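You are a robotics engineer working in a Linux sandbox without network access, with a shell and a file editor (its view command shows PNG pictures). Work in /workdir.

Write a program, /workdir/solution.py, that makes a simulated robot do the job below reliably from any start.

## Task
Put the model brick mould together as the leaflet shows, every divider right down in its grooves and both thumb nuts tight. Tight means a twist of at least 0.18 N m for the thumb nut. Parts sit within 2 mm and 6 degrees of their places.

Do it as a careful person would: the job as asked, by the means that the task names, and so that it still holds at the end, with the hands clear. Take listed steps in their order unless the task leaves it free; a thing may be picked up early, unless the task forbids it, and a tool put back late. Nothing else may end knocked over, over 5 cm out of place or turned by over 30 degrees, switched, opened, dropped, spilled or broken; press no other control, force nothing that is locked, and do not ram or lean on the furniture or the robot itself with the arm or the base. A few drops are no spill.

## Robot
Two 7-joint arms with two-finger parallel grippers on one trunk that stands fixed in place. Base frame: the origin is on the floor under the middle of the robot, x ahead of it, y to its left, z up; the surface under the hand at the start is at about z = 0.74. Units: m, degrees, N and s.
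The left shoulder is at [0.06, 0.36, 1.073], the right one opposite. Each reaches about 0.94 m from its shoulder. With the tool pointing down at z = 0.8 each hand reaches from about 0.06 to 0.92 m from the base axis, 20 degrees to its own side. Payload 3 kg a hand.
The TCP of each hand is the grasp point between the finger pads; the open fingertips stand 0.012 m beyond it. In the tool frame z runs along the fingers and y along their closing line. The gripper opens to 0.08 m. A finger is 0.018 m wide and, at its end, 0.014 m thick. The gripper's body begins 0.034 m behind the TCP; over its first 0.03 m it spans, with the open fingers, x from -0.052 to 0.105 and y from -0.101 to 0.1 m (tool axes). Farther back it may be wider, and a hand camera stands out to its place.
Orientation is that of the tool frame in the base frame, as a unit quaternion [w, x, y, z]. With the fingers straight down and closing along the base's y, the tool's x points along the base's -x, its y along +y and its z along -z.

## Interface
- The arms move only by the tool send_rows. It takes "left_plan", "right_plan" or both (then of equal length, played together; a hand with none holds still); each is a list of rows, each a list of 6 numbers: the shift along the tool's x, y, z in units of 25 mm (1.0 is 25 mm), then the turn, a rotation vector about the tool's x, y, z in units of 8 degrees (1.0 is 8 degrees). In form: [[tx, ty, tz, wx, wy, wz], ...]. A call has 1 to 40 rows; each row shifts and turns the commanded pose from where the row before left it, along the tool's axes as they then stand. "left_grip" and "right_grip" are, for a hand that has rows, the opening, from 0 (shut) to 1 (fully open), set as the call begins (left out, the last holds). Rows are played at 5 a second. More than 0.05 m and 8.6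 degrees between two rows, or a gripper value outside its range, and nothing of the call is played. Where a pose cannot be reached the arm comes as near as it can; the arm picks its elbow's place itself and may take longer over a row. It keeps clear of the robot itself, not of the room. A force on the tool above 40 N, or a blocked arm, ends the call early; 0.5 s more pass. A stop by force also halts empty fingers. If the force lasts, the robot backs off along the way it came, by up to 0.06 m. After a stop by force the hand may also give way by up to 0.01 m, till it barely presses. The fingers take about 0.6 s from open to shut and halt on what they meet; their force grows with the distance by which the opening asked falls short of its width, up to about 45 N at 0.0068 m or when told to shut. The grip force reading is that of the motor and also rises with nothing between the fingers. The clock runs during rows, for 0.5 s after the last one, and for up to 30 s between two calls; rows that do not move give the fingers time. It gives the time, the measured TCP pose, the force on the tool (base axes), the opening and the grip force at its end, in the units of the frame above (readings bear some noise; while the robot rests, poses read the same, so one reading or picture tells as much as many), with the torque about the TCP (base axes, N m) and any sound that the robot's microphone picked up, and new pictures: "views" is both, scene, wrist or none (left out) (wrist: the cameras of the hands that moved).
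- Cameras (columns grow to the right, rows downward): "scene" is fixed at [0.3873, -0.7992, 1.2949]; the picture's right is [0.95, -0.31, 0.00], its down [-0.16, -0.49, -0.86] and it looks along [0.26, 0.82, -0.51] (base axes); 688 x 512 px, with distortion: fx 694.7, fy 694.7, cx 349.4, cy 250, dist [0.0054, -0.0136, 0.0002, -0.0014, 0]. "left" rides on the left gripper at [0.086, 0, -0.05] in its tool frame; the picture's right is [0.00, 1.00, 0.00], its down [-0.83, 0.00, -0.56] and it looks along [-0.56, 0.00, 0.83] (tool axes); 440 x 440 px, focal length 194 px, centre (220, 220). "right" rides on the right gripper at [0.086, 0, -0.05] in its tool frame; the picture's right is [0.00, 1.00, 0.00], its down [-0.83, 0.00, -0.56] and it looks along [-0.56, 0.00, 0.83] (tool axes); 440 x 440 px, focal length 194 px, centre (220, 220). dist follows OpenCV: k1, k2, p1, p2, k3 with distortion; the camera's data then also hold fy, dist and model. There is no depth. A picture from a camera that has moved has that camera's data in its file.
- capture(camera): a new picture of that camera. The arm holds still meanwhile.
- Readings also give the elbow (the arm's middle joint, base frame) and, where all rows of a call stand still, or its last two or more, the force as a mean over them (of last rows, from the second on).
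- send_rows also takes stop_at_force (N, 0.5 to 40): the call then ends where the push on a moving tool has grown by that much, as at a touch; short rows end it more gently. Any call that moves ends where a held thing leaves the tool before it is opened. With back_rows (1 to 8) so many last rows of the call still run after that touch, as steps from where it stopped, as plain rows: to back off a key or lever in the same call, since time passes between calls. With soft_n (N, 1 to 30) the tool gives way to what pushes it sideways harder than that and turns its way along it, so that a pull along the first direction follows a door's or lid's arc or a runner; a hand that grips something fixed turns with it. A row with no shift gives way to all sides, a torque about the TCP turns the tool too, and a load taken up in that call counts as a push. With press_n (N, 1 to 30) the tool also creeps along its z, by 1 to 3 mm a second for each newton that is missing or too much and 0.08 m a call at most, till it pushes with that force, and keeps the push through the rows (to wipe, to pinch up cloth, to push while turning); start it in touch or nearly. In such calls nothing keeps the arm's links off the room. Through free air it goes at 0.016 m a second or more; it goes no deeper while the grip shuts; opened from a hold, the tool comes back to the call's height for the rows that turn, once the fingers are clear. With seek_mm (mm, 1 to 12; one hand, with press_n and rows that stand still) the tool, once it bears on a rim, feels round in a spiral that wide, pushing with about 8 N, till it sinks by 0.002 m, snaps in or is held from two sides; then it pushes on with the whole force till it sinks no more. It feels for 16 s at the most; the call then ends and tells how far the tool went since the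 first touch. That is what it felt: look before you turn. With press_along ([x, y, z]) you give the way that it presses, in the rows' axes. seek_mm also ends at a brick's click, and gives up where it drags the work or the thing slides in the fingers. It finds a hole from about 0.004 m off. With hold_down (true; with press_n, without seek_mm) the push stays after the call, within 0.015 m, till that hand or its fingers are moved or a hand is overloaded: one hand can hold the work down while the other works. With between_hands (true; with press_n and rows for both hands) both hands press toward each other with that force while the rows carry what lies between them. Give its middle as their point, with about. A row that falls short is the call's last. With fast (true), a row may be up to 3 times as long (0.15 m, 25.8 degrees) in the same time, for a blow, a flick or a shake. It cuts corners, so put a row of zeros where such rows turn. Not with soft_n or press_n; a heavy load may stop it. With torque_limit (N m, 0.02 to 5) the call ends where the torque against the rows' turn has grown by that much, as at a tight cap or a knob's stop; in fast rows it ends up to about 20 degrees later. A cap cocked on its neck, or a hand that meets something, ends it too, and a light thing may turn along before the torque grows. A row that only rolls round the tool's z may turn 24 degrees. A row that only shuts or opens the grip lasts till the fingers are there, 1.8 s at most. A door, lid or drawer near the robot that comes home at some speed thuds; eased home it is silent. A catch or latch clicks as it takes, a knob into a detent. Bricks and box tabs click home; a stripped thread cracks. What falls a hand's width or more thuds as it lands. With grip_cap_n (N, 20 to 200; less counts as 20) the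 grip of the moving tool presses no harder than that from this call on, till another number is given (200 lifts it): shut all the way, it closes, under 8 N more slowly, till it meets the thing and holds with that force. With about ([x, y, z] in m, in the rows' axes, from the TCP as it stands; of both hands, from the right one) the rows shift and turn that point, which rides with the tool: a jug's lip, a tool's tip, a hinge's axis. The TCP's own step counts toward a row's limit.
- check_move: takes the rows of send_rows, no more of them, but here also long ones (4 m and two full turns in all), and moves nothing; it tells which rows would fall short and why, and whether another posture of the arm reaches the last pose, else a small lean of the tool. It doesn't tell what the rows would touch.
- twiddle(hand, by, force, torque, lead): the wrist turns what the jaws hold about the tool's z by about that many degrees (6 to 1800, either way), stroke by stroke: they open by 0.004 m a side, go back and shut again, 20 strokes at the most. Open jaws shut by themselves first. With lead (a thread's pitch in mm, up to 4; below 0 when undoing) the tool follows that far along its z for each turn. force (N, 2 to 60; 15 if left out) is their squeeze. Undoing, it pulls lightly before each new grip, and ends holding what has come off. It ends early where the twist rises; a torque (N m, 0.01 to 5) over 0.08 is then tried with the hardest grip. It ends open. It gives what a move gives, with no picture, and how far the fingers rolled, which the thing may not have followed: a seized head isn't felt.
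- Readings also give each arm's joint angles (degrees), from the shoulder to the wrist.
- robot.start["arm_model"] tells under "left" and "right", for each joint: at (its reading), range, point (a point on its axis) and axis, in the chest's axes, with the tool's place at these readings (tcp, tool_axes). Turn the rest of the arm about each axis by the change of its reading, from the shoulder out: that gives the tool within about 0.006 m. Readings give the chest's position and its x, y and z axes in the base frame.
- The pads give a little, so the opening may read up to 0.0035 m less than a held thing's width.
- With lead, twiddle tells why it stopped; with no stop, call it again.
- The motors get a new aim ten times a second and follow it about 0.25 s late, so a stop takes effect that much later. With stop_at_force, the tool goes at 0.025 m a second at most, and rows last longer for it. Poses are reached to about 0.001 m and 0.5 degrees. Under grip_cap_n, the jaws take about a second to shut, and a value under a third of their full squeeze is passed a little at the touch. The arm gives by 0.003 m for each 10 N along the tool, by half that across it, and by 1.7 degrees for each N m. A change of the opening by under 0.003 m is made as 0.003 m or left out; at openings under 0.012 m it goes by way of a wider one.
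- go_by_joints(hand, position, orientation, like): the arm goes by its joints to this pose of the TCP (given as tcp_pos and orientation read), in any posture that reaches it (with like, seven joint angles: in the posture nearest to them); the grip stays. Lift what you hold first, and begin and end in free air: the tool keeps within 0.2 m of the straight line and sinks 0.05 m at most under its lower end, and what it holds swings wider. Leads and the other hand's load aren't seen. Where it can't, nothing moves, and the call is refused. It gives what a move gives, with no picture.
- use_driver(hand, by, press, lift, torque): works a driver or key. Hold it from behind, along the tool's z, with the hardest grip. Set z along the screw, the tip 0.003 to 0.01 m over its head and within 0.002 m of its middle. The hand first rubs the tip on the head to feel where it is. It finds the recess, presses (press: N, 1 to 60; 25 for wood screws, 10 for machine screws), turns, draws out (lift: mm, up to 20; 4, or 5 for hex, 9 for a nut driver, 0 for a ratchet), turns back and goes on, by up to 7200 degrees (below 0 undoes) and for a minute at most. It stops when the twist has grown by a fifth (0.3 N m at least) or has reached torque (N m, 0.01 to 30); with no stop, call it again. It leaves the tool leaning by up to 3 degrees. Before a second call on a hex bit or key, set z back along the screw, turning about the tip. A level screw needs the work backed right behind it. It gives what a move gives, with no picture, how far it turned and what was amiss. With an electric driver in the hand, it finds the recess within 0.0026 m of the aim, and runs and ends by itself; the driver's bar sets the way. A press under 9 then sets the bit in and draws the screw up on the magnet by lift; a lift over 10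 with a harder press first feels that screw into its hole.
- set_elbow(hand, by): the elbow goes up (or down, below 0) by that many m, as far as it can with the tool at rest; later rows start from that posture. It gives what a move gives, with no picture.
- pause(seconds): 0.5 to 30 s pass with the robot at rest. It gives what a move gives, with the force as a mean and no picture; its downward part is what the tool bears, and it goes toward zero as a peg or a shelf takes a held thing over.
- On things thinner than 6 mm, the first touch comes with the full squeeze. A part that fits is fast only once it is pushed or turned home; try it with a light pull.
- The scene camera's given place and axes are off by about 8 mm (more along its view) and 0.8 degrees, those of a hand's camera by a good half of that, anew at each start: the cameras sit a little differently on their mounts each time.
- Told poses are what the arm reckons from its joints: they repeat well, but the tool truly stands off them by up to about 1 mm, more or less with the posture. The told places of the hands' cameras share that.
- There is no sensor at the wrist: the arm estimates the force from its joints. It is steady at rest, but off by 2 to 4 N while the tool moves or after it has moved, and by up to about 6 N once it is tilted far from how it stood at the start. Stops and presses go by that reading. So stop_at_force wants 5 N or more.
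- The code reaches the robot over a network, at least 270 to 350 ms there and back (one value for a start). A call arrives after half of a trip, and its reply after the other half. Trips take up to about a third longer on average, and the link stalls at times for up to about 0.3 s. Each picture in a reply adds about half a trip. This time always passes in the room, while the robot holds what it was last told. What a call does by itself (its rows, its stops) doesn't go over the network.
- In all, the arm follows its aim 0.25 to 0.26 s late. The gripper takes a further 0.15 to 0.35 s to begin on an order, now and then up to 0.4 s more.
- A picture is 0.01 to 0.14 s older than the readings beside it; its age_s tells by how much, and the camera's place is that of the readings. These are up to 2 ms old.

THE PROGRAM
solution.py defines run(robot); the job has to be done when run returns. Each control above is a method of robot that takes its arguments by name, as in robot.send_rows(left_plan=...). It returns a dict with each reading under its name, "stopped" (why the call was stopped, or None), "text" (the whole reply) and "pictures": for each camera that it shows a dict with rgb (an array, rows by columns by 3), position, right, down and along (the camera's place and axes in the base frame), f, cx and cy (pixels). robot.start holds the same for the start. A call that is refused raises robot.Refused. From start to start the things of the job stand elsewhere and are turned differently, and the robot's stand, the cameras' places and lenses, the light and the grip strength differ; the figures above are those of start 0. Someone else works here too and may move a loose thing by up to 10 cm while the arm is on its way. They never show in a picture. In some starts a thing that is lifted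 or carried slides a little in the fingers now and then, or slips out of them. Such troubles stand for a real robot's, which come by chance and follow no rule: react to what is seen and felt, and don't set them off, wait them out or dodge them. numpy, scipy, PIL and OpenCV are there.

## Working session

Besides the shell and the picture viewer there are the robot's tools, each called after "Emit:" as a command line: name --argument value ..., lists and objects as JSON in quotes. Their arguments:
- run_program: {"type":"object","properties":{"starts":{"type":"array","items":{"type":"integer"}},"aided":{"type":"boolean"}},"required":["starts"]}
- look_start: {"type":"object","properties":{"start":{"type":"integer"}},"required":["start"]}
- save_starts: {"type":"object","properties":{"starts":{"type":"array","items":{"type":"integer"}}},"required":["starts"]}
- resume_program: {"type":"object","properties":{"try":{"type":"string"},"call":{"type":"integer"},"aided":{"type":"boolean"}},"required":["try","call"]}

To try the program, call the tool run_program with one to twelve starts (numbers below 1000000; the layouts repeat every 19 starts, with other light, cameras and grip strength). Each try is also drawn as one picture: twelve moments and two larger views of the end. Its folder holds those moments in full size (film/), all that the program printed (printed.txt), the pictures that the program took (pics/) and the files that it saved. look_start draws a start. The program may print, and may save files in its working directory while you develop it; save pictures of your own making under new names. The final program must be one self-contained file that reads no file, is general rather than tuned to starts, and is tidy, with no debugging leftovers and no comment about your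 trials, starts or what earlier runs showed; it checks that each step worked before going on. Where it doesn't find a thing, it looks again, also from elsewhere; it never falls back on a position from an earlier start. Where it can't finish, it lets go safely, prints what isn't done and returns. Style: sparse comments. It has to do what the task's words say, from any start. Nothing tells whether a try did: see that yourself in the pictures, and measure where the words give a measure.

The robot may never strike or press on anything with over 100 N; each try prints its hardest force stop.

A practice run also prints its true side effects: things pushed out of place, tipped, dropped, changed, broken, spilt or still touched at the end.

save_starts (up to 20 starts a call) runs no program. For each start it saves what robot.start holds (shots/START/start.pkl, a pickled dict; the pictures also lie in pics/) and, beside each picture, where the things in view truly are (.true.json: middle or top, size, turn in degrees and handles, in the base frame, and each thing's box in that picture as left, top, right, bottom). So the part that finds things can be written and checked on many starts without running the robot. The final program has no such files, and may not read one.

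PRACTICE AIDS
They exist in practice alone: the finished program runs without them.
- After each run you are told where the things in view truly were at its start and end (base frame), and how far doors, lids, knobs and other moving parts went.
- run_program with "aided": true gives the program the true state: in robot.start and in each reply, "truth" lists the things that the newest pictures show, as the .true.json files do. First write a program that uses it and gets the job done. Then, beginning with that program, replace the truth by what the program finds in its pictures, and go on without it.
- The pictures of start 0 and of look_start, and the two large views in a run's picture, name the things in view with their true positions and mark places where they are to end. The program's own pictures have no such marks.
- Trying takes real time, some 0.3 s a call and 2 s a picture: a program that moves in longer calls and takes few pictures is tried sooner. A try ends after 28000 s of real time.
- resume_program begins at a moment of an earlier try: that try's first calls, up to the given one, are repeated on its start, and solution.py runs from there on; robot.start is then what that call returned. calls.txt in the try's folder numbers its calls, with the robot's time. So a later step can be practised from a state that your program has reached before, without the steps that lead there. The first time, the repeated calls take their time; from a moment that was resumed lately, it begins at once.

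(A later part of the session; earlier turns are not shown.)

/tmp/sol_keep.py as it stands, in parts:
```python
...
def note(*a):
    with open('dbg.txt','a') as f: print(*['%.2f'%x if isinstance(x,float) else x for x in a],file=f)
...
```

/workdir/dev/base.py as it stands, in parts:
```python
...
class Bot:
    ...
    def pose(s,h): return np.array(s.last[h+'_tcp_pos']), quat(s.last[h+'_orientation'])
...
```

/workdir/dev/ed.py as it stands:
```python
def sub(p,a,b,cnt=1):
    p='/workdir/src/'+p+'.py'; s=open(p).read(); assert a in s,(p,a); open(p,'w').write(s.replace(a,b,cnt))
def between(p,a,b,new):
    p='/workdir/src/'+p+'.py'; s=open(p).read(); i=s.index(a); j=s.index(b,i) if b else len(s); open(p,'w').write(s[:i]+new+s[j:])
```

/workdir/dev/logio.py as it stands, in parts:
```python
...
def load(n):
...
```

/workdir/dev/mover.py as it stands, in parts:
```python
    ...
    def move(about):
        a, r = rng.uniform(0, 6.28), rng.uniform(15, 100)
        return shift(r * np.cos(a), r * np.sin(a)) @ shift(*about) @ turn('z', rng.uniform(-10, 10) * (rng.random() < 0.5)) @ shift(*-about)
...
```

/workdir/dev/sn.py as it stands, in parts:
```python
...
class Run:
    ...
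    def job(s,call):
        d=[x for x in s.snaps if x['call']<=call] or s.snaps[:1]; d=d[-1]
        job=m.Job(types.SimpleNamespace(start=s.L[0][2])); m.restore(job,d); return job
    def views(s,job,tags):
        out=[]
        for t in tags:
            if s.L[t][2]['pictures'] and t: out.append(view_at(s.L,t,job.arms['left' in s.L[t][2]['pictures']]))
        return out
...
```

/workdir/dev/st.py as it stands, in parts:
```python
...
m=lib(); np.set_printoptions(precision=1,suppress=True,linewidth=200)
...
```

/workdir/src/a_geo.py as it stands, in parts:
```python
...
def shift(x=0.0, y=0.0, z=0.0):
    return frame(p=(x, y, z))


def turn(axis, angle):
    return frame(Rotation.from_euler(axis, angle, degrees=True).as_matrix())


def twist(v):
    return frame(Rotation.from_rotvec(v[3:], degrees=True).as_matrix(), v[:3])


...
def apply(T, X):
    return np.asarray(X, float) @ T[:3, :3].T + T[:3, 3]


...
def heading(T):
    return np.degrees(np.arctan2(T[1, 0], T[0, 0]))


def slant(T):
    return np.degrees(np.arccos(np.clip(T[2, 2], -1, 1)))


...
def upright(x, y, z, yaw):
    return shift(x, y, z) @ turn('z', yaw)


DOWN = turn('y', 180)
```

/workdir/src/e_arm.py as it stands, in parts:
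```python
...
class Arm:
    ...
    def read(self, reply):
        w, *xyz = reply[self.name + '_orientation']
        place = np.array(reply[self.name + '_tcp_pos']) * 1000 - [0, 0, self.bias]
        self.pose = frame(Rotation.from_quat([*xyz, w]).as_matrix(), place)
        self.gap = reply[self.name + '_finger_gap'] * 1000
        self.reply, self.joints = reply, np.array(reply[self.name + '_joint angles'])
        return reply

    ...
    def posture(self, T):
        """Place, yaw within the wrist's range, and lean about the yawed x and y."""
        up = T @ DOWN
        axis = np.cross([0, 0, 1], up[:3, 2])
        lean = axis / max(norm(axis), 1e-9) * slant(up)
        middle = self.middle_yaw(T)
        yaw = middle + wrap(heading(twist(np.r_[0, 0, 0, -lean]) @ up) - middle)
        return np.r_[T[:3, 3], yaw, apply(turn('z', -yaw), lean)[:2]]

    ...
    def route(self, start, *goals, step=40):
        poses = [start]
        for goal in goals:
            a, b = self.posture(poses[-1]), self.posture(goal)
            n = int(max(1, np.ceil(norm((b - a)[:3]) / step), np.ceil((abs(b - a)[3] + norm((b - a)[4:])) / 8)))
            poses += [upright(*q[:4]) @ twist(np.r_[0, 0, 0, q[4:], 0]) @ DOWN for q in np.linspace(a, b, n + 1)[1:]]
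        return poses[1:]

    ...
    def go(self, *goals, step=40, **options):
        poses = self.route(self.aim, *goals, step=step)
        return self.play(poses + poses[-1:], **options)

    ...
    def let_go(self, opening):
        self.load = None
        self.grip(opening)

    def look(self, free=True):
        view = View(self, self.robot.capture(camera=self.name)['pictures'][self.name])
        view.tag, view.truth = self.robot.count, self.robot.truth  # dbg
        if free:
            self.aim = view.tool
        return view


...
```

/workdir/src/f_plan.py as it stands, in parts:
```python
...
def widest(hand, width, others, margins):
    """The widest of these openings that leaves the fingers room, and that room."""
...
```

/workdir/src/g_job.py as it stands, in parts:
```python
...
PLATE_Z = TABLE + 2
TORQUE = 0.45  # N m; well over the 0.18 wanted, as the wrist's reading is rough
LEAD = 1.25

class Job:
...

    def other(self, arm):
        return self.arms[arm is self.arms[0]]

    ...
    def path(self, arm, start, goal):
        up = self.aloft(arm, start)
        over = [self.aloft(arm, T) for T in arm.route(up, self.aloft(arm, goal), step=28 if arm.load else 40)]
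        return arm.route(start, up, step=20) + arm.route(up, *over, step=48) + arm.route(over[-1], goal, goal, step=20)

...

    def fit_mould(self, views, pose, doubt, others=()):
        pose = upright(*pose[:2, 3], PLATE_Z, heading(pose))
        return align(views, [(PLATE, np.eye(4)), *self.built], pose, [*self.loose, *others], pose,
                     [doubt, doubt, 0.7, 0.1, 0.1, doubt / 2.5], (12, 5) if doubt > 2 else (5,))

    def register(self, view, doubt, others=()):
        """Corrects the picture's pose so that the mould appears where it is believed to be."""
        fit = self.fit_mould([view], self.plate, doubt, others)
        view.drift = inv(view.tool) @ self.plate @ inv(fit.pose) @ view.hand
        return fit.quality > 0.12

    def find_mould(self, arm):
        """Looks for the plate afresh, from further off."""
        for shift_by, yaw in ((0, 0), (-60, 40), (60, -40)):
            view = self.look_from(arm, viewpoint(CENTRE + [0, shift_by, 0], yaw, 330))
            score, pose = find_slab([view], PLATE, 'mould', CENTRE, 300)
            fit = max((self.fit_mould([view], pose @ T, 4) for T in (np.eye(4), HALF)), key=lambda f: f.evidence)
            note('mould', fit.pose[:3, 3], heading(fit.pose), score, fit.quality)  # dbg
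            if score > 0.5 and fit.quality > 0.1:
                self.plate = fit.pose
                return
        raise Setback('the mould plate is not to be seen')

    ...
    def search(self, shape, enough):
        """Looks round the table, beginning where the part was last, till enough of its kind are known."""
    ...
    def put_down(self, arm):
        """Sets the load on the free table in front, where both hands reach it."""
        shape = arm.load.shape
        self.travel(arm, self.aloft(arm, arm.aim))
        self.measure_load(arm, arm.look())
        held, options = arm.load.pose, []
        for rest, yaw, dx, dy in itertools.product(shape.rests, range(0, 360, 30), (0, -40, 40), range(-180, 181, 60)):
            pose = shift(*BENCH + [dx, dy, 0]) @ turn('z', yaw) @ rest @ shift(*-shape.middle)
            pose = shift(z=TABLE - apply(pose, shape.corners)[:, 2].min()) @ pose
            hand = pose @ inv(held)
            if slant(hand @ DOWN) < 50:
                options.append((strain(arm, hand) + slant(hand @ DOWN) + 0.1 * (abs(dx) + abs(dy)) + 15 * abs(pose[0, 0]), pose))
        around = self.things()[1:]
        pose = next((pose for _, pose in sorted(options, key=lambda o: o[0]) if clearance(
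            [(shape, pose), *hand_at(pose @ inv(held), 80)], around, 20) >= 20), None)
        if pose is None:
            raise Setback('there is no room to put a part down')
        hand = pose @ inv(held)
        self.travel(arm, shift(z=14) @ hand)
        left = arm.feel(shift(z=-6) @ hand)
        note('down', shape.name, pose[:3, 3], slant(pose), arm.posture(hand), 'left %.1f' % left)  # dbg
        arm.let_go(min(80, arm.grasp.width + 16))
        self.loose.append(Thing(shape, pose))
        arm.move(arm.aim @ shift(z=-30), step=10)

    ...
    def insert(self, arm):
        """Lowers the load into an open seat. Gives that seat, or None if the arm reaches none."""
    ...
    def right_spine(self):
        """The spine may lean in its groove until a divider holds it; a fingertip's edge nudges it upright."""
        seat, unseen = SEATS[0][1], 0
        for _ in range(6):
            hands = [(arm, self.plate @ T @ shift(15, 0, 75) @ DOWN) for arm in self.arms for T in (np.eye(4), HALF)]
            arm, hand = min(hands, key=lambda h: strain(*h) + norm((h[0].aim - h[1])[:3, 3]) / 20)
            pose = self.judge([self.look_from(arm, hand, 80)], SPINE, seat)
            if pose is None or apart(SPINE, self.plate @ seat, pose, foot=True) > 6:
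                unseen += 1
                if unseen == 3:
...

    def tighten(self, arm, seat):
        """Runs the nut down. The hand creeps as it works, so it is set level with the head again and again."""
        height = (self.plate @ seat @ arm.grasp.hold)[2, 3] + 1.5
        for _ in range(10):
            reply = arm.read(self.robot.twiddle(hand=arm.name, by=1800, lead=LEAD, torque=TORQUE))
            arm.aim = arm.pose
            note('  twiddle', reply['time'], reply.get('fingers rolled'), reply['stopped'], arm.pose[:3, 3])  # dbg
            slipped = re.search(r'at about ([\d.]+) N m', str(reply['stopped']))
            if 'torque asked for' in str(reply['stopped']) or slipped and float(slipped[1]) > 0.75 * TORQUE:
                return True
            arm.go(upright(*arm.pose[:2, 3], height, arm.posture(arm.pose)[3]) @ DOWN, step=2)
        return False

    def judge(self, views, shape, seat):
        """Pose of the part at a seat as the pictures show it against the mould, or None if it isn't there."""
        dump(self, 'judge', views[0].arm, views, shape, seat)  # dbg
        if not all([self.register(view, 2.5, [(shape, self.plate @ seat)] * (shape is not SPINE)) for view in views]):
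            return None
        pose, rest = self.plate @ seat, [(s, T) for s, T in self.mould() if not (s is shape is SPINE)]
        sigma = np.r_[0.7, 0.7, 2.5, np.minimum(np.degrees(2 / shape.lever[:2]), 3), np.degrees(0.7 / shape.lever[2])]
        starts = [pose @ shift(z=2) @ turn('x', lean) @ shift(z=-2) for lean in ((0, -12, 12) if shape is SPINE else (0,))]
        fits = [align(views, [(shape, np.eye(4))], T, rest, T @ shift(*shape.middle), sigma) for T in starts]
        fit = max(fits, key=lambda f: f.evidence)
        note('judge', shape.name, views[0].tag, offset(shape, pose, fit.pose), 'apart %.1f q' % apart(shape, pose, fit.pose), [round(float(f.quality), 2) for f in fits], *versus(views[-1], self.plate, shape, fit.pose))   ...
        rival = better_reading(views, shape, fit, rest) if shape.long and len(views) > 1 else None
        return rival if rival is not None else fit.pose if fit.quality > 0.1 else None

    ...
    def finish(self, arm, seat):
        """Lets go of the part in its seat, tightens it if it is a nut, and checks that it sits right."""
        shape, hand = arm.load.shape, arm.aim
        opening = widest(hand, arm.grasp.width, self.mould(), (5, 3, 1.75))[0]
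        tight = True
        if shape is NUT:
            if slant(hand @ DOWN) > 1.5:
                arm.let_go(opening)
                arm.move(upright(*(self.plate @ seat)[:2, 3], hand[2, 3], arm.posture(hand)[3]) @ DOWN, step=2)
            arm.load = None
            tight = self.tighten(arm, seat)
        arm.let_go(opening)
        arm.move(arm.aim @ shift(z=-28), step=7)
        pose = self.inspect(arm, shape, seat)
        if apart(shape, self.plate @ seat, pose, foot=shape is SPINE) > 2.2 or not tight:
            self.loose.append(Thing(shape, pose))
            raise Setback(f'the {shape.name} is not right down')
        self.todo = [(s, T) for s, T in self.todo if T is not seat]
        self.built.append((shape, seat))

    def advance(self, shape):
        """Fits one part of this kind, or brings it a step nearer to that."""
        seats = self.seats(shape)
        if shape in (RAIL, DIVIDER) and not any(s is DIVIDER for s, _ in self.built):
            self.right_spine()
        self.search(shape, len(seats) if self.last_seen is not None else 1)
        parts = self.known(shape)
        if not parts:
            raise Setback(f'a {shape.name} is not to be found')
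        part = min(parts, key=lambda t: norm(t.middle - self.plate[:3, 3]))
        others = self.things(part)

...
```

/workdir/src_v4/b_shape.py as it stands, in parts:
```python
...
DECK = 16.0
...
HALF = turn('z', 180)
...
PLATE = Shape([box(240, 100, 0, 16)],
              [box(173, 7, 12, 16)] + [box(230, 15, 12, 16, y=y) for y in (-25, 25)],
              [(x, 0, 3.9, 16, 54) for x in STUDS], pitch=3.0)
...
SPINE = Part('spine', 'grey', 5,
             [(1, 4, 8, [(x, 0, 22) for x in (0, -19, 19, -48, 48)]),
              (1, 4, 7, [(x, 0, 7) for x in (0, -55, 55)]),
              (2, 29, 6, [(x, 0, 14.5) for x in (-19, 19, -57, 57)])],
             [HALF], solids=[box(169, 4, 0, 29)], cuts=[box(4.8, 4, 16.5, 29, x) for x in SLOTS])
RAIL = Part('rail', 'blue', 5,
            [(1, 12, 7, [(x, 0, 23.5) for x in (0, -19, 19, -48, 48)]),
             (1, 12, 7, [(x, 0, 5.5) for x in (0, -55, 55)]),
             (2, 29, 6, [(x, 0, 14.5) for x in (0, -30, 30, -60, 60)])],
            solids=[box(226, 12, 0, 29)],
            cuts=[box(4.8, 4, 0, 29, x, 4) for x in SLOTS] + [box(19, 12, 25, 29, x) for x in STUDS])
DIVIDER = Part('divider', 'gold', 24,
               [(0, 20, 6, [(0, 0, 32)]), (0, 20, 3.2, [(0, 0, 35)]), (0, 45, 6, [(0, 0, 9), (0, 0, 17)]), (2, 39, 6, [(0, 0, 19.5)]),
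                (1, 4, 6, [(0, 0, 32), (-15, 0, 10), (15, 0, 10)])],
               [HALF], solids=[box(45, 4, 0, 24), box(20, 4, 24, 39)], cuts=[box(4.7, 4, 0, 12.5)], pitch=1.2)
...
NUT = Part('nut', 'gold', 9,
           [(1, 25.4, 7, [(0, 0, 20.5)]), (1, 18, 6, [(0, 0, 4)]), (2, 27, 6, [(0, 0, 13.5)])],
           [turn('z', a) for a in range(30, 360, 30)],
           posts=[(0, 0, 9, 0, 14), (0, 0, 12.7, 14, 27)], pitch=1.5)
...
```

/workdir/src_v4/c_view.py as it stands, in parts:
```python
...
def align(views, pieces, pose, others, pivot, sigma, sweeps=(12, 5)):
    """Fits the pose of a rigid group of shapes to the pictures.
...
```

View /workdir/m1.png

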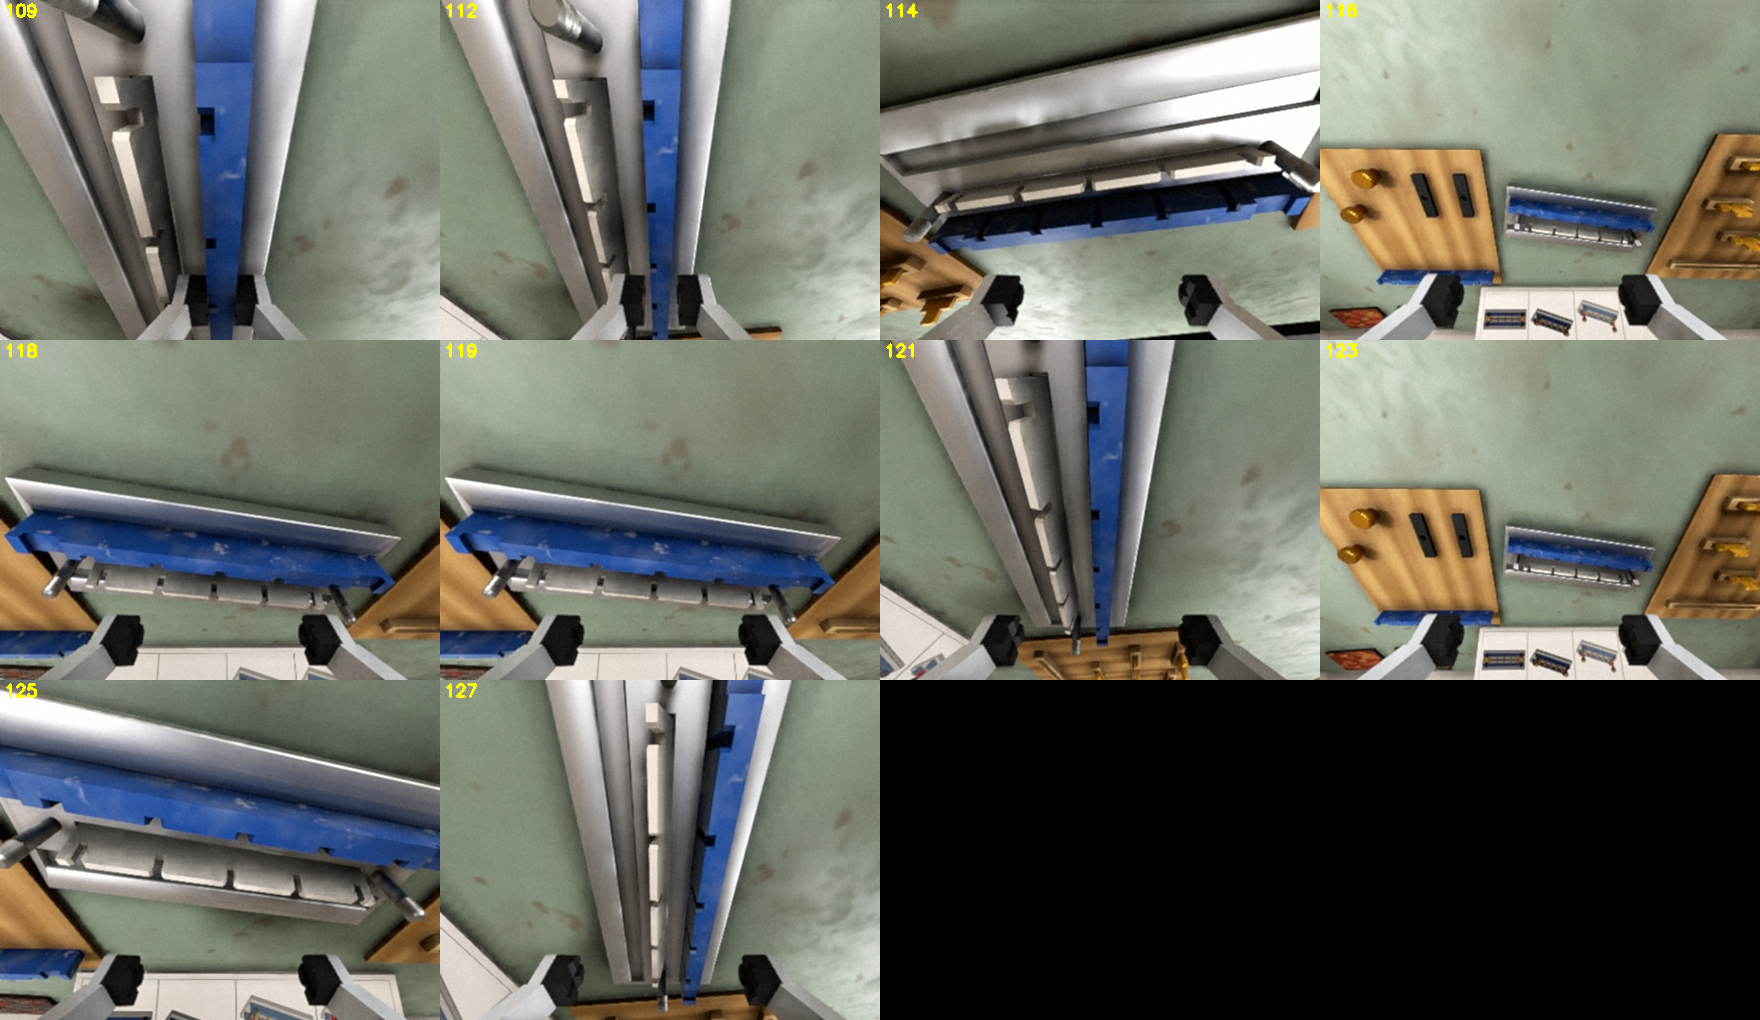

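```bash
cd /workdir; cat src/c_view.py
```

```text
# ---------------------------------------------------------------- pictures

MOUNT = shift(86, 0, -50) @ turn('y', -34.2) @ turn('z', 90)


def ramp(x, a, b):
    return np.clip((x - a) / (b - a), 0, 1)


def hand_boxes(gap):
    g = gap / 2
    return np.array([[[-60, -105, -120], [36, 105, -33]]] + [
        np.sort(np.array([[-x, s * (g + y0), z0], [x, s * (g + y1), z1]]), 0) for s in (-1, 1)
        for x, y0, y1, z0, z1 in ((9.6, 0, 16, -9, 12), (11, 4, 24, -20, -6), (12, 6, 28, -40, -17))])


class View:
    """One picture of a hand camera. `tool` is the hand's pose as the camera's data give it, `hand` as corrected by `drift`."""

    def __init__(self, arm, picture):
        self.arm, self.gap, self.reading, self.rgb = arm, arm.gap, arm.pose, picture['rgb']
        axes = np.array([picture[k] for k in ('right', 'down', 'along')]).T
        told = frame(Rotation.from_matrix(axes).as_matrix(), np.array(picture['position']) * 1000)
        self.told = told @ inv(MOUNT)
        self.f, self.centre = picture['f'], np.array([picture['cx'], picture['cy']]) - 0.5
        self.smooth = cv2.GaussianBlur(self.rgb.astype(np.float32), (0, 0), 0.6)
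        self.size = np.array(self.rgb.shape[1::-1])
        self.drift, self.load = np.eye(4), []

    @property
    def tool(self):
        return shift(z=-self.arm.bias) @ shift(*self.arm.skew[:3]) @ self.told @ shift(*self.arm.skew[3:])

    @property
    def hand(self):
        return self.tool @ self.drift

    @property
    def camera(self):
        return self.hand @ self.arm.mount

    def tints(self):
        """For each material, how much each pixel looks like it. The table's colour is the reference."""
        light = np.log(cv2.GaussianBlur(self.rgb.astype(np.float32), (0, 0), 1.0) + 4) - self.arm.table_colour
        red, blue = light[..., 0] - light[..., 1], light[..., 2] - light[..., 1]
        bright = light[..., 1] - np.median(light[:270, :, 1])
        warm = ramp(red - blue, 0.2, 0.4)
        t = {'gold': ramp(-blue - red / 4 + bright / 4, 0.4, 0.62), 'blue': ramp(blue, 0.2, 0.36)}
        t['black'] = ramp(3 * (red + blue) - bright, 1.0, 1.5) * ramp(blue - red, 0.35, 0.2)
        t['grey'] = ramp(red + blue / 4, 0.04, 0.09) * (1 - warm) * (1 - t['blue']) * ramp(bright, -1.3, -0.8)
        t['grey'] = cv2.morphologyEx(t['grey'], cv2.MORPH_OPEN, np.ones((3, 3)))
        t['wood'], t['mould'] = np.maximum(warm, t['blue']), np.max(list(t.values()), 0)
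        return {k: v.astype(np.float32) for k, v in t.items()}

    def covered(self, things):
        """The pixels on which these placed boxes fall."""
        mask = np.zeros(self.size[::-1], np.uint8)
        for boxes, pose in things:
            for b in boxes:
                X = apply(pose, b[0] + (b[1] - b[0]) * lattice((0, 0, 0), (1, 1, 1), 0.125).reshape(-1, 3))
                X = X[apply(inv(self.camera), X)[:, 2] > 10]
                if len(X):
                    cv2.fillConvexPoly(mask, cv2.convexHull(self.project(X).round().astype(np.int32)), 1)
        return cv2.dilate(mask, np.ones((5, 5), np.uint8)) > 0

    def blind(self):
        mask = self.covered([(hand_boxes(self.gap)[1:], self.hand)])
        mask[int(self.project(apply(self.hand, [36, 0, -33]))[1]):] = True
        mask[0] = mask[:, 0] = mask[:, -1] = True
        return mask

    def project(self, X):
        q = apply(inv(self.camera), X)
        return q[..., :2] / np.maximum(q[..., 2:], 1.0) * self.f + self.centre

    def rays(self, uv):
        uv = np.asarray(uv, float)
        return np.concatenate([(uv - self.centre) / self.f, np.ones(uv.shape[:-1] + (1,))], -1) @ self.camera[:3, :3].T

    def ground(self, uv, z):
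        eye, d = self.camera[:3, 3], self.rays(uv)
        return eye + d * (z - eye[2]) / np.minimum(d[..., 2:], -1e-3)

    def behind(self, X, boxes, pose):
        """Which of the points lie behind these placed boxes."""
        eye, points = apply(inv(pose), self.camera[:3, 3]), apply(inv(pose), X)
        found = hidden(eye, points, np.array([[boxes.min((0, 1)), boxes.max((0, 1))]]))
        found[found] = hidden(eye, points[found], boxes)
        return found

    def sees(self, X, own, others):
        """Which points are in the picture and unhidden. Other things may touch them without hiding them."""
        eye, uv = self.camera[:3, 3], self.project(X)
        ok = ((uv > 4) & (uv < self.size - 5)).all(1) & (apply(inv(self.camera), X)[:, 2] > 15)
        nearer = X + 2.5 * (eye - X) / norm(eye - X, axis=1, keepdims=True)
        others = [*others, *((s, self.hand @ T) for s, T in self.load)]
        for boxes, pose, P in [(hand_boxes(self.gap), self.hand, X), (*own, X)] + [(s.boxes, T, nearer) for s, T in others]:
            ok[ok] = ~self.behind(P[ok], boxes, pose)
        return ok

    def shows(self, uv, things):
        """Which of the pixels fall on one of the things."""
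        far = self.camera[:3, 3] + 800 * self.rays(uv)
        return np.any([np.zeros(len(uv), bool)] + [self.behind(far, shape.boxes, pose) for shape, pose in things], 0)

    def outline(self, shape, pose, others=()):
        """Visible edge points: place, pixel, outward normal, whether on the outline, and weight."""
        eye = self.camera[:3, 3]
        points, along, out, rim = shape.edges(apply(inv(pose), eye))
        ok = self.sees(apply(pose, points + 0.25 * out), (shape.boxes, pose), others)
        points, along, out, rim = points[ok], along[ok], out[ok], rim[ok]
        uv = self.project(apply(pose, points))
        t = self.project(apply(pose, points + 0.1 * along)) - uv
        length = norm(t, axis=1) * 10 * shape.pitch
        n = np.c_[-t[:, 1], t[:, 0]] / (norm(t, axis=1, keepdims=True) + 1e-9)
        n *= np.where(((self.project(apply(pose, points + 0.1 * out)) - uv) * n).sum(1) < 0, -1, 1)[:, None]
        ok = length > 0.4
        return apply(pose, points[ok]), uv[ok], n[ok], rim[ok], np.minimum(length[ok], 3.0) / 3.0

    def profiles(self, image, uv, n, offsets):
        t = np.c_[-n[:, 1], n[:, 0]]
        total = 0
        for s in (-1.0, 0.0, 1.0):
            at = (uv + s * t)[:, None] + offsets[None, :, None] * n[:, None]
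            total = total + cv2.remap(image, at.astype(np.float32), None, cv2.INTER_CUBIC, borderMode=cv2.BORDER_REPLICATE)
        return total.reshape(len(uv), len(offsets), -1) / 3

    def slopes(self, uv, n, reach):
        """Contrast along each normal in half-pixel steps, and where it peaks."""
        offsets = np.arange(-reach - 1, reach + 1.01, 0.5)
        p = self.profiles(self.smooth, uv, n, offsets)
        slope = norm(p[:, 2:] - p[:, :-2], axis=2)
        mid = slope[:, 1:-1]
        return offsets[2:-2], slope, mid * ((mid >= slope[:, :-2]) & (mid > slope[:, 2:]))

    def snap_to_edges(self, uv, n, reach):
        """Offset along n to the most likely edge, and that edge's contrast."""
        offsets, slope, peaks = self.slopes(uv, n, reach)
        k = (np.minimum(peaks, 20 + peaks / 4) * np.exp(-(offsets / reach) ** 2)).argmax(1)
        rows = np.arange(len(uv))
        a, b, c = (slope[rows, k + i] for i in range(3))
        return offsets[k] + np.clip(0.25 * (a - c) / np.minimum(a - 2 * b + c, -1e-6), -0.25, 0.25), peaks[rows, k]

    def merits(self, uv, n, rim, tint, reach):
        """How well each offset along n suits as an edge, and on the outline as the border of the tint."""
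        offsets, _, peaks = self.slopes(uv, n, reach)
        bell = np.exp(-(offsets[:, None] - offsets) ** 2 / 1.3).astype(np.float32)
        edge = (ramp(peaks, 4, 18)[:, :, None] * bell).max(1)
        t = self.profiles(self.tints[tint], uv, n, np.arange(-reach - 3, reach + 3.01, 0.5))[..., 0]
        border = (t[:, :-12] + t[:, 3:-9] - t[:, 9:-3] - t[:, 12:]) / 2
        return edge - 0.4 + rim[:, None] * (border - 0.25)

    def pull(self, X, n):
        """Pixels along n for each mm that X moves."""
        q = apply(inv(self.camera), X)
        g = np.c_[n, -(n * q[:, :2]).sum(1) / q[:, 2]] * self.f / q[:, 2:]
        return g @ self.camera[:3, :3].T


def jacobian(g, X, pose):
    """Change of the pixel offsets when the points X ride on a small twist of `pose`."""
    g = g @ pose[:3, :3]
    return np.c_[g, np.cross(apply(inv(pose), X), g) * np.pi / 180]


def trust(offset, contrast, reach):
    return ramp(contrast, 4, 16) / (1 + (offset / (0.3 * reach)) ** 2) ** 2 * (2 / reach) ** 2


def pad_edges(view):
    """Edges of the black finger pads: place in the base frame, pixel, outward normal."""
    g, rows = view.gap / 2, []
    for s in (-1, 1):
        rows += [(9.3, s * (g + 9.4), z, 0, s, 0) for z in np.arange(-2, 9.5, 1.5)]
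        rows += [(9.3, s * (g + y), 11.0, 0, 0, 1) for y in range(2, 8)]
        rows += [(-8.8, s * (g + y), -3.7, 0, 0, -1) for y in range(2, 7)]
    points, out = np.hsplit(np.array(rows), 2)
    pixel = lambda X: view.project(apply(view.hand, X))
    uv = pixel(points)
    t = pixel(points + 0.1 * np.cross(out, [1, 0, 0])) - uv
    n = np.c_[-t[:, 1], t[:, 0]] / norm(t, axis=1, keepdims=True)
    return apply(view.hand, points), uv, n * np.sign(((pixel(points + 0.1 * out) - uv) * n).sum(1))[:, None]


def lookup(image, uv):
    flat = uv.reshape(-1, uv.shape[-2], 2).astype(np.float32)
    return cv2.remap(image, flat, None, cv2.INTER_LINEAR, borderMode=cv2.BORDER_REPLICATE).reshape(uv.shape[:-1])


def rough_mount(view):
    """Moves the camera on its mount until the finger pads fall where the picture shows them."""
    light = np.log(view.smooth.mean(2) + 20)
    for span, step, side in ((14, 1.0, 2.0), (1.5, 0.25, 1.2)):
        moves = np.array(list(itertools.product(np.arange(-span, span + 0.01, step), repeat=3)))
        X, _, n = pad_edges(view)
        uv = view.project(X[None] - (moves @ view.hand[:3, :3].T)[:, None])
        score = np.clip(lookup(light, uv + side * n) - lookup(light, uv - side * n), -0.5, 1.2).mean(1)
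        view.arm.mount = shift(*moves[score.argmax()]) @ view.arm.mount


def match_readings(views):
    """Finds the offsets, in the base and in the tool frame, between the camera's told place and the arm's."""
    A = np.vstack([np.c_[np.eye(3), view.tool[:3, :3]] for view in views] + [0.05 * np.eye(6)])
    b = np.concatenate([(view.reading - view.tool)[:3, 3] for view in views] + [np.zeros(6)])
    views[0].arm.skew += np.linalg.lstsq(A, b, rcond=None)[0]


def calibrate(views, plate):
    """Fits camera mount and plate pose together to the plate's and the pads' edges."""
    arm, start = views[0].arm, plate
    sigma = np.r_[50, 50, 2, 0.03, 0.03, 20, [6] * 3, [0.6] * 3, ([0.3] * 3 + [0.02] * 3) * len(views)]
    for reach in (8, 8, 6, 6, 4, 4, 3, 3, 2, 2, 2, 2):
        state = np.concatenate([untwist(inv(start) @ plate), untwist(inv(MOUNT) @ arm.mount)]
                               + [untwist(v.drift) for v in views])
        H, b = np.diag(sigma ** -2.0), -state / sigma ** 2
        for i, view in enumerate(views):
            X, uv, n, _, share = view.outline(PLATE, plate)
            offset, contrast = view.snap_to_edges(uv, n, reach)
            g, weight = view.pull(X, n), share * trust(offset, contrast, reach)
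            J = np.zeros((len(X), len(b)))
            J[:, :6], J[:, 6:12] = jacobian(g, X, plate), -jacobian(g, X, view.camera)
            J[:, 12 + 6 * i:18 + 6 * i] = -jacobian(g, X, view.hand)
            H, b = H + J.T @ (J * weight[:, None]), b + J.T @ (weight * offset)
            X, uv, n = pad_edges(view)
            offset, contrast = view.snap_to_edges(uv, n, 3)
            weight = np.clip((contrast - 8) / 12, 0, 1) / (1 + offset ** 2) ** 2
            J = -jacobian(view.pull(X, n), X, view.camera)
            H[6:12, 6:12] += J.T @ (J * weight[:, None])
            b[6:12] += J.T @ (weight * offset)
        d = np.linalg.solve(H, b)
        plate, arm.mount = plate @ twist(d[:6]), arm.mount @ twist(d[6:12])
        for i, view in enumerate(views):
            view.drift = view.drift @ twist(d[12 + 6 * i:18 + 6 * i])
    return plate


def anneal(score, samples, spread, rng, rounds=6):
    """Random search: the best samples breed with ever less spread. Gives the best one and its score."""
    for k in range(rounds):
        value = score(samples, k)
        best = samples[np.argsort(-value)[:24]]
        samples = np.repeat(best, 20, 0)
        samples[1:] += rng.normal(size=samples[1:].shape) * spread * 0.62 ** k
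    return best[0], value.max()


Fit = collections.namedtuple('Fit', 'pose evidence quality')


def align(views, pieces, pose, others, pivot, sigma, sweeps=(12, 5)):
    """Fits the pose of a rigid group of shapes to the pictures.

    `sigma` is the doubt about that pose, as a twist of the frame `pivot`. Each sweep searches so many
    pixels wide; least squares on the nearest edges then gives the last tenths.
    """
    sigma, local, state = np.array(sigma, float), inv(pivot) @ pose, np.zeros(6)
    rng = np.random.default_rng(1)

    def gather(reach, sweep):
        here = pivot @ twist(state)
        group = [(shape, here @ local @ T) for shape, T in pieces]
        rows = [(np.zeros((1, 6)), np.zeros((1, 4 * reach + 1 if sweep else 2)), [1e-6])]
        for view, (k, (shape, T)) in itertools.product(views, enumerate(group)):
            X, uv, n, rim, share = view.outline(shape, T, [*group[:k], *group[k + 1:], *others])
            if not len(X):
                continue
            J = jacobian(view.pull(X, n), X, here)
            if sweep:
                rim[rim] = ~view.shows((uv + 2 * n)[rim], [(s, S) for s, S in (*group, *others) if s.tint == shape.tint])
                rows.append((J, view.merits(uv, n, rim, shape.tint, reach), share))
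            else:
                rows.append((J, np.array(view.snap_to_edges(uv, n, reach)).T, share))
        return [np.concatenate(c) for c in zip(*rows)]

    for reach in sweeps:
        J, merit, share = gather(reach, True)
        some = rng.choice(len(J), 500, p=share / share.sum())
        J, merit = J[some].astype(np.float32), merit[some]
        blurred = [cv2.blur(merit, (w, 1)) for w in (reach | 1, reach // 2 | 1, 3)] + [merit] * 3

        def score(d, level):
            at = np.clip(d.astype(np.float32) @ J.T * 2 + 2 * reach + 0.5, 0, 4 * reach).astype(int)
            return blurred[level][np.arange(500), at].mean(1) - 0.012 * (((state + d) / sigma) ** 2).sum(1)

        spread = np.minimum(sigma, reach / (np.abs(J).mean(0) + 1e-6) / 3)
        first = np.r_[np.zeros((1, 6)), rng.normal(size=(1500, 6)) * spread * 1.2]
        state = untwist(twist(state) @ twist(anneal(score, first, spread / 2, rng)[0]))
    for reach in (2.5, 2, 2):
        J, found, share = gather(reach, False)
        weight = share * trust(*found.T, reach)
        step = np.linalg.solve(np.diag(sigma ** -2) + J.T @ (J * weight[:, None]),
                               J.T @ (weight * found[:, 0]) - state / sigma ** 2)
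        state = untwist(twist(state) @ twist(step))
    _, merit, share = gather(2, True)
    return Fit(pivot @ twist(state) @ local, share @ merit[:, 4], share @ merit[:, 4] / (share.sum() + 5))
```

```bash
cd /workdir; cat > /tmp/c.py <<'E'
import sys; sys.path.insert(0,'/workdir/dev')
from sn import *
R=Run('025_start66'); job=R.job(112); print(job.plate[:3,3],m.heading(job.plate),[s.name for s,T in job.built])
plate=m.upright(690.6,101,742,-99.6)
seat=[T for s,T in m.SEATS if s is m.RAIL and abs((plate@T)[0,3]-665)<5][0]
for tags in ([112,114],[119,121],[112],[114],[119],[121]):
    V=R.views(job,tags)
    for built in (job.built,[]):
        b=job.built; job.built=built
        f=job.fit_mould(V,plate,4,[(m.RAIL,plate@seat)]+([] if built else [(s,plate@T) for s,T in b])); job.built=b
        print(tags,len(built),np.round(f.pose[:3,3],1),round(m.heading(f.pose),1),round(f.quality,2))
E
OMP_NUM_THREADS=1 python /tmp/c.py
```

```text
[688.1  98.7 742.3] -100.00093635809175 ['spine']
[112, 114] 1 [689.6  99.1 742.2] -100.2 0.12
[112, 114] 0 [690.2 100.2 741.4] -99.8 0.25
[119, 121] 1 [689.5  99.5 741.9] -99.8 0.21
[119, 121] 0 [689.6 100.2 741.7] -99.8 0.37
[112] 1 [689.7  99.  741.9] -100.2 0.17
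[112] 0 [689.8  98.8 741.7] -100.2 0.29
[114] 1 [690.2  99.5 741.8] -99.8 0.11
[114] 0 [690.2  99.5 741.8] -99.8 0.3
[119] 1 [689.5 100.6 741.8] -100.0 0.14
[119] 0 [688.5 100.3 741.9] -99.6 0.24
[121] 1 [689.5  99.1 741.9] -99.8 0.32
[121] 0 [689.6 100.  741.8] -99.8 0.51
```

```bash
cd /workdir; cat dev/x_t2.py dev/x_tight.py dev/ed.py; sed -n 278,291p src/g_job.py; cat dev/dbg.py | head -80; grep -h "torque\|nut" runs/024_start61/printed.txt | head -20
```

```text
def run(robot):
    robot = Recorder(robot); arm = Arm(robot, 'left')
    def yaw():
        robot.capture(camera='left'); T = robot.truth
        return [t['yaw'] for t in T if 'plate' in t['name'] or 'nut' in t['name'] and norm(np.array(t['centre'][:2]) * 1000 - arm.pose[:2, 3]) < 10]
    def sound(): return [(k, v) for k, v in arm.reply.items() if 'sound' in k or 'heard' in k]
    note('begin', yaw(), arm.gap, arm.reply['left_torque']); home = arm.aim
    for limit in (0.03, 0.06, 0.1, 0.15):
        for back in (1, -1):
            arm.go(home @ turn('z', -3 * back)); a = arm.posture(arm.pose)[3]; t0 = arm.reply['left_torque'][2]
            arm.play([arm.aim @ turn('z', k) for k in range(1, 11)], torque_limit=limit)
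            note('free', limit, 'turned', a - arm.posture(arm.pose)[3], t0, arm.reply['left_torque'][2]); arm.go(home)
    def loosen(by):
        arm.grip(34); arm.go(home); arm.shut(25.4); arm.go(arm.aim @ turn('z', -by)); arm.grip(34); arm.go(home); note('loosened', yaw())
    loosen(40); arm.shut(25.4); arm.go(arm.aim @ turn('z', 3))
    for limit in (0.06, 0.1, 0.15, 0.2, 0.25, 0.3):
        arm.go(arm.aim @ turn('z', -6)); t0 = arm.reply['left_torque'][2]; y0 = yaw()
        arm.play([arm.aim @ turn('z', k) for k in range(1, 41)], torque_limit=limit)
        note('curve', limit, t0, arm.reply['left_torque'][2], y0, yaw())
    for torque in (0.1, 0.18, 0.3, 0.3, 0.4, 0.4, 0.5, 0.5, 0.7, 1.0):
        loosen(70)
        r = arm.read(robot.twiddle(hand='left', by=400, lead=LEAD, torque=torque)); arm.aim = arm.pose
        note('twiddle', torque, r['stopped'], r['fingers rolled'], yaw(), arm.pose[:3, 3], sound())

_plain_hook = hook
def hook(job):
    job = _plain_hook(job); build = job.build
    def my_build():
        build()
        for shape, seat in job.built[-2:]:
            hold = shift(z=20.5) @ DOWN @ shift(z=-5)
            arm, hand = min(((a, job.plate @ seat @ T @ hold) for a in job.arms for T in NUT.twins), key=lambda h: strain(*h))
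            def yaw():
                v = arm.look(False); p = apply(job.plate @ seat, NUT.middle)
                return [t['yaw'] for t in v.truth if 'plate' in t['name'] or 'nut' in t['name'] and norm(np.array(t['centre']) * 1000 - p) < 15]
            v = job.look_from(arm, shift(z=30) @ hand, 40); old = job.plate; job.plate = job.fit_mould([v], job.plate, 4).pose
            arm.move(job.plate @ inv(old) @ hand, step=4); y0 = yaw()
            r = arm.read(job.robot.twiddle(hand=arm.name, by=200, torque=1.0, force=40)); arm.aim = arm.pose
            note('TEST', arm.name, y0, yaw(), r['stopped'], [k for k in r if 'sound' in k])
            arm.grip(40); arm.move(shift(z=30) @ arm.aim)
    job.build = my_build
    return job

def sub(p,a,b,cnt=1):
    p='/workdir/src/'+p+'.py'; s=open(p).read(); assert a in s,(p,a); open(p,'w').write(s.replace(a,b,cnt))
def between(p,a,b,new):
    p='/workdir/src/'+p+'.py'; s=open(p).read(); i=s.index(a); j=s.index(b,i) if b else len(s); open(p,'w').write(s[:i]+new+s[j:])
                fit, arm.grasp = swung, arm.grasp._replace(hold=inv(swung.pose) @ view.hand)
        arm.load.pose = inv(view.hand) @ fit.pose
        view.load = [tuple(arm.load)]

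    def measure_both(self, arm, views):
        """Fits the load and the mould in the same picture, so that the camera's errors cancel."""
        dump(self, 'both', arm, views)  # dbg
        self.measure_load(arm, views[-1])
        fit = self.fit_mould(views, self.plate, 2.5)
        note('  plate', untwist(inv(self.plate) @ fit.pose), 'q %.2f' % fit.quality, *versus(views[-1], fit.pose, arm.load.shape, views[-1].hand @ arm.load.pose))  # dbg
        if fit.quality > 0.12:
            self.plate = fit.pose
        return fit.quality > 0.12


np.set_printoptions(precision=1, suppress=True, linewidth=250)
def note(*a):
    with open('dbg.txt','a') as f: print(*['%.2f'%x if isinstance(x,float) else x for x in a],file=f)
def offset(shape,A,B): return np.r_[apply(inv(A)@B,shape.middle)-shape.middle,untwist(inv(A)@B)[3:]]
def hook(job):
    advance = job.advance
    job.advance = lambda shape: (snapshot(job), advance(shape))
    return job

def dump(job, kind, arm, views, shape=None, seat=None):
    import pickle
    d = dict(kind=kind, arm=arm.name, mount=arm.mount, bias=arm.bias, skew=arm.skew, colour=arm.table_colour, plate=job.plate,
             views=[(v.tag, v.gap, [(s.name, T) for s, T in v.load]) for v in views], built=[(s.name, T) for s, T in job.built],
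             loose=[(t.shape.name, t.pose) for t in job.loose], shape=(shape or arm.load.shape).name, seat=seat,
             load=arm.load and arm.load.pose, grasp=arm.grasp and tuple(arm.grasp))
    with open('state.pkl', 'ab') as f: pickle.dump(d, f)
def true_place(view, name, near):
    c = [np.array(t['centre']) * 1000 for t in view.truth or [] if t['name'].endswith(name) or name == 'plate' and t['name'] == 'mould plate']
    return min(c, key=lambda p: norm(p - near)) if c else None
def versus(view, plate, shape, pose):
    p, mid = true_place(view, 'plate', 0), apply(pose, shape.middle)
    q = true_place(view, shape.name, mid)
    if p is None or q is None: return []
    p[2] = 742
    return ['| plate err', (plate[:3, 3] - p) @ plate[:3, :3], 'rel err', ((mid - plate[:3, 3]) - (q - p)) @ plate[:3, :3], 'true', (q - p) @ plate[:3, :3]]
def names():
    return {**{s.name: s for s in PARTS}, 'plate': PLATE, 'board': BOARD, 'desk': DESK, 'leaflet': LEAFLET, 'hd': HOLDERS[DIVIDER], 'hs': HOLDERS[SPINE]}
def snapshot(job):
    import pickle
    n = {id(s): k for k, s in names().items()}; pack = lambda L: [(n[id(s)], T) for s, T in L]
    d = dict(call=job.robot.count, plate=job.plate, leaflet=job.leaflet, fixed=pack(job.fixed), loose=pack(job.loose), built=pack(job.built), todo=pack(job.todo), last_seen=job.last_seen,
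             arms=[dict(mount=a.mount, skew=a.skew, bias=a.bias, table_colour=a.table_colour, aim=a.aim) for a in job.arms])
    with open('snap.pkl', 'ab') as f: pickle.dump(d, f)
def restore(job, d):
    n = names(); un = lambda L: [(n[s], T) for s, T in L]
    job.plate, job.leaflet, job.last_seen = d['plate'], d['leaflet'], d['last_seen']
    job.fixed, job.built, job.todo, job.loose = un(d['fixed']), un(d['built']), un(d['todo']), [Thing(*x) for x in un(d['loose'])]
    for a, s in zip(job.arms, d['arms']): a.__dict__.update(s); a.read(a.reply)
```

```bash
cd /workdir; cp -r src src_v5; cat > /tmp/e1.py <<'E'
import sys; sys.path.insert(0,'/workdir/dev')
from ed import *
# route: lean in the base frame
sub('e_arm','''"""Place, yaw within the wrist's range, and lean about the yawed x and y."""''','''"""Place, yaw within the wrist's range, and lean about the base's x and y."""''')
sub('e_arm',"return np.r_[T[:3, 3], yaw, apply(turn('z', -yaw), lean)[:2]]","return np.r_[T[:3, 3], yaw, lean[:2]]")
sub('e_arm',"poses += [upright(*q[:4]) @ twist(np.r_[0, 0, 0, q[4:], 0]) @ DOWN for q in np.linspace(a, b, n + 1)[1:]]",
 "poses += [twist(np.r_[q[:3], q[4:], 0]) @ turn('z', q[3]) @ DOWN for q in np.linspace(a, b, n + 1)[1:]]")
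sub('e_arm','''    def look(self, free=True):''','''    def twiddle(self, **options):
        """Screws the thing between the fingers in. True if it came to resist."""
        reason = str(self.read(self.robot.twiddle(hand=self.name, **options))['stopped'])
        self.aim = self.pose
        note('  twiddle', options, self.reply['time'], self.reply.get('fingers rolled'), reason, self.pose[:3, 3], self.gap)  # dbg
        slipped = re.search(r'at about ([\\d.]+) N m', reason)
        return 'torque asked for' in reason or bool(slipped) and float(slipped[1]) > 0.8 * options['torque']

    def look(self, free=True):''')
between('g_job','    def fit_mould(','    def register(','''    def fit_mould(self, views, pose, doubt, others=()):
        pose = upright(*pose[:2, 3], PLATE_Z, heading(pose))
        swaying = int(self.spine_sways())
        others = [*self.loose, *others, *((shape, pose @ T) for shape, T in self.built[:swaying])]
        return align(views, [(PLATE, np.eye(4)), *self.built[swaying:]], pose, others, pose,
                     [doubt, doubt, 0.7, 0.1, 0.1, doubt / 2.5], (12, 5) if doubt > 2 else (5,))

''')
sub('g_job','''    def other(self, arm):''','''    def spine_sways(self):
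        """The spine may lean in its groove until a divider holds it."""
        shapes = [shape for shape, _ in self.built]
        return SPINE in shapes and DIVIDER not in shapes

    def other(self, arm):''')
sub('g_job',"if shape in (RAIL, DIVIDER) and not any(s is DIVIDER for s, _ in self.built):","if self.spine_sways():")
sub('g_job','''"""The spine may lean in its groove until a divider holds it; a fingertip's edge nudges it upright."""''','''"""Nudges a leaning spine upright with a fingertip's edge."""''')
sub('g_job',"self.built.append((shape, seat))","self.built.insert(0 if shape is SPINE else len(self.built), (shape, seat))")
sub('g_job',"fit = max((self.fit_mould([view], pose @ T, 4) for T in (np.eye(4), HALF)), key=lambda f: f.evidence)",
 "fit = self.fit_mould([view], pose if pose[:3, 0] @ self.plate[:3, 0] > 0 else pose @ HALF, 4)")
between('g_job','    def tighten(','    def judge(','''    def tighten(self, arm, seat, opening):
        """Runs the nut down till it has resisted twice, with a short hard turn in between.

        The hand creeps as it works, so it is set upright again and again, clear of the end divider.
        """
        def set_upright(place, height):
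            arm.let_go(opening)
            arm.go(upright(*place[:2, 3], height, arm.posture(arm.aim)[3]) @ DOWN, step=2)

        lead = LEAD if arm.aim[2, 3] > SCREWING_Z + 2 else LEAD / 3
        if slant(arm.aim @ DOWN) > 1.5 or lead < LEAD:
            set_upright(self.plate @ seat, max(arm.aim[2, 3], SCREWING_Z))
        arm.load, snug = None, False
        for _ in range(8):
            resisted = arm.twiddle(by=240 if snug else 1800, lead=lead, torque=TORQUE)
            if resisted and snug:
                return True
            set_upright(arm.pose, SCREWING_Z)
            if resisted:
                arm.twiddle(by=50, force=60, torque=2 * TORQUE)
            lead, snug = LEAD / 3, resisted
        return False

''')
between('g_job','        tight = True\n','        arm.let_go(opening)\n        arm.move(arm.aim @ shift(z=-28)','''        tight = shape is not NUT or self.tighten(arm, seat, opening)
''')
sub('g_job','''        shape, hand = arm.load.shape, arm.aim
        opening = widest(hand, arm.grasp.width''','''        shape = arm.load.shape
        opening = widest(arm.aim, arm.grasp.width''')
sub('g_job',"TORQUE = 0.45  # N m; well over the 0.18 wanted, as the wrist's reading is rough\nLEAD = 1.25","TORQUE = 0.3  # N m; well over the 0.18 wanted, as the wrist's reading is rough\nLEAD = 1.25\nSCREWING_Z = PLATE_Z + DECK + DIVIDER.bounds[1, 2] + 19.5")
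E
python /tmp/e1.py; cat src/a_geo.py | sed -n 1,65p
```

```text
"""Assembles the model brick mould. Lengths in mm, angles in degrees, poses as 4x4 matrices."""
import collections
import contextlib
import functools
import itertools
import re

import cv2
import numpy as np
from scipy.spatial.transform import Rotation

norm = np.linalg.norm


def frame(R=np.eye(3), p=(0, 0, 0)):
    T = np.eye(4)
    T[:3, :3], T[:3, 3] = R, p
    return T


def shift(x=0.0, y=0.0, z=0.0):
    return frame(p=(x, y, z))


def turn(axis, angle):
    return frame(Rotation.from_euler(axis, angle, degrees=True).as_matrix())


def twist(v):
    return frame(Rotation.from_rotvec(v[3:], degrees=True).as_matrix(), v[:3])


def untwist(T):
    return np.r_[T[:3, 3], Rotation.from_matrix(T[:3, :3]).as_rotvec(degrees=True)]


def inv(T):
    return frame(T[:3, :3].T, -T[:3, :3].T @ T[:3, 3])


def apply(T, X):
    return np.asarray(X, float) @ T[:3, :3].T + T[:3, 3]


def wrap(angle):
    return (angle + 180) % 360 - 180


def heading(T):
    return np.degrees(np.arctan2(T[1, 0], T[0, 0]))


def slant(T):
    return np.degrees(np.arccos(np.clip(T[2, 2], -1, 1)))


def lattice(lo, hi, step):
    return np.stack(np.meshgrid(*[np.arange(a, b + 1e-6, step) for a, b in zip(lo, hi)], indexing='ij'), -1)


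def upright(x, y, z, yaw):
    return shift(x, y, z) @ turn('z', yaw)


DOWN = turn('y', 180)
```

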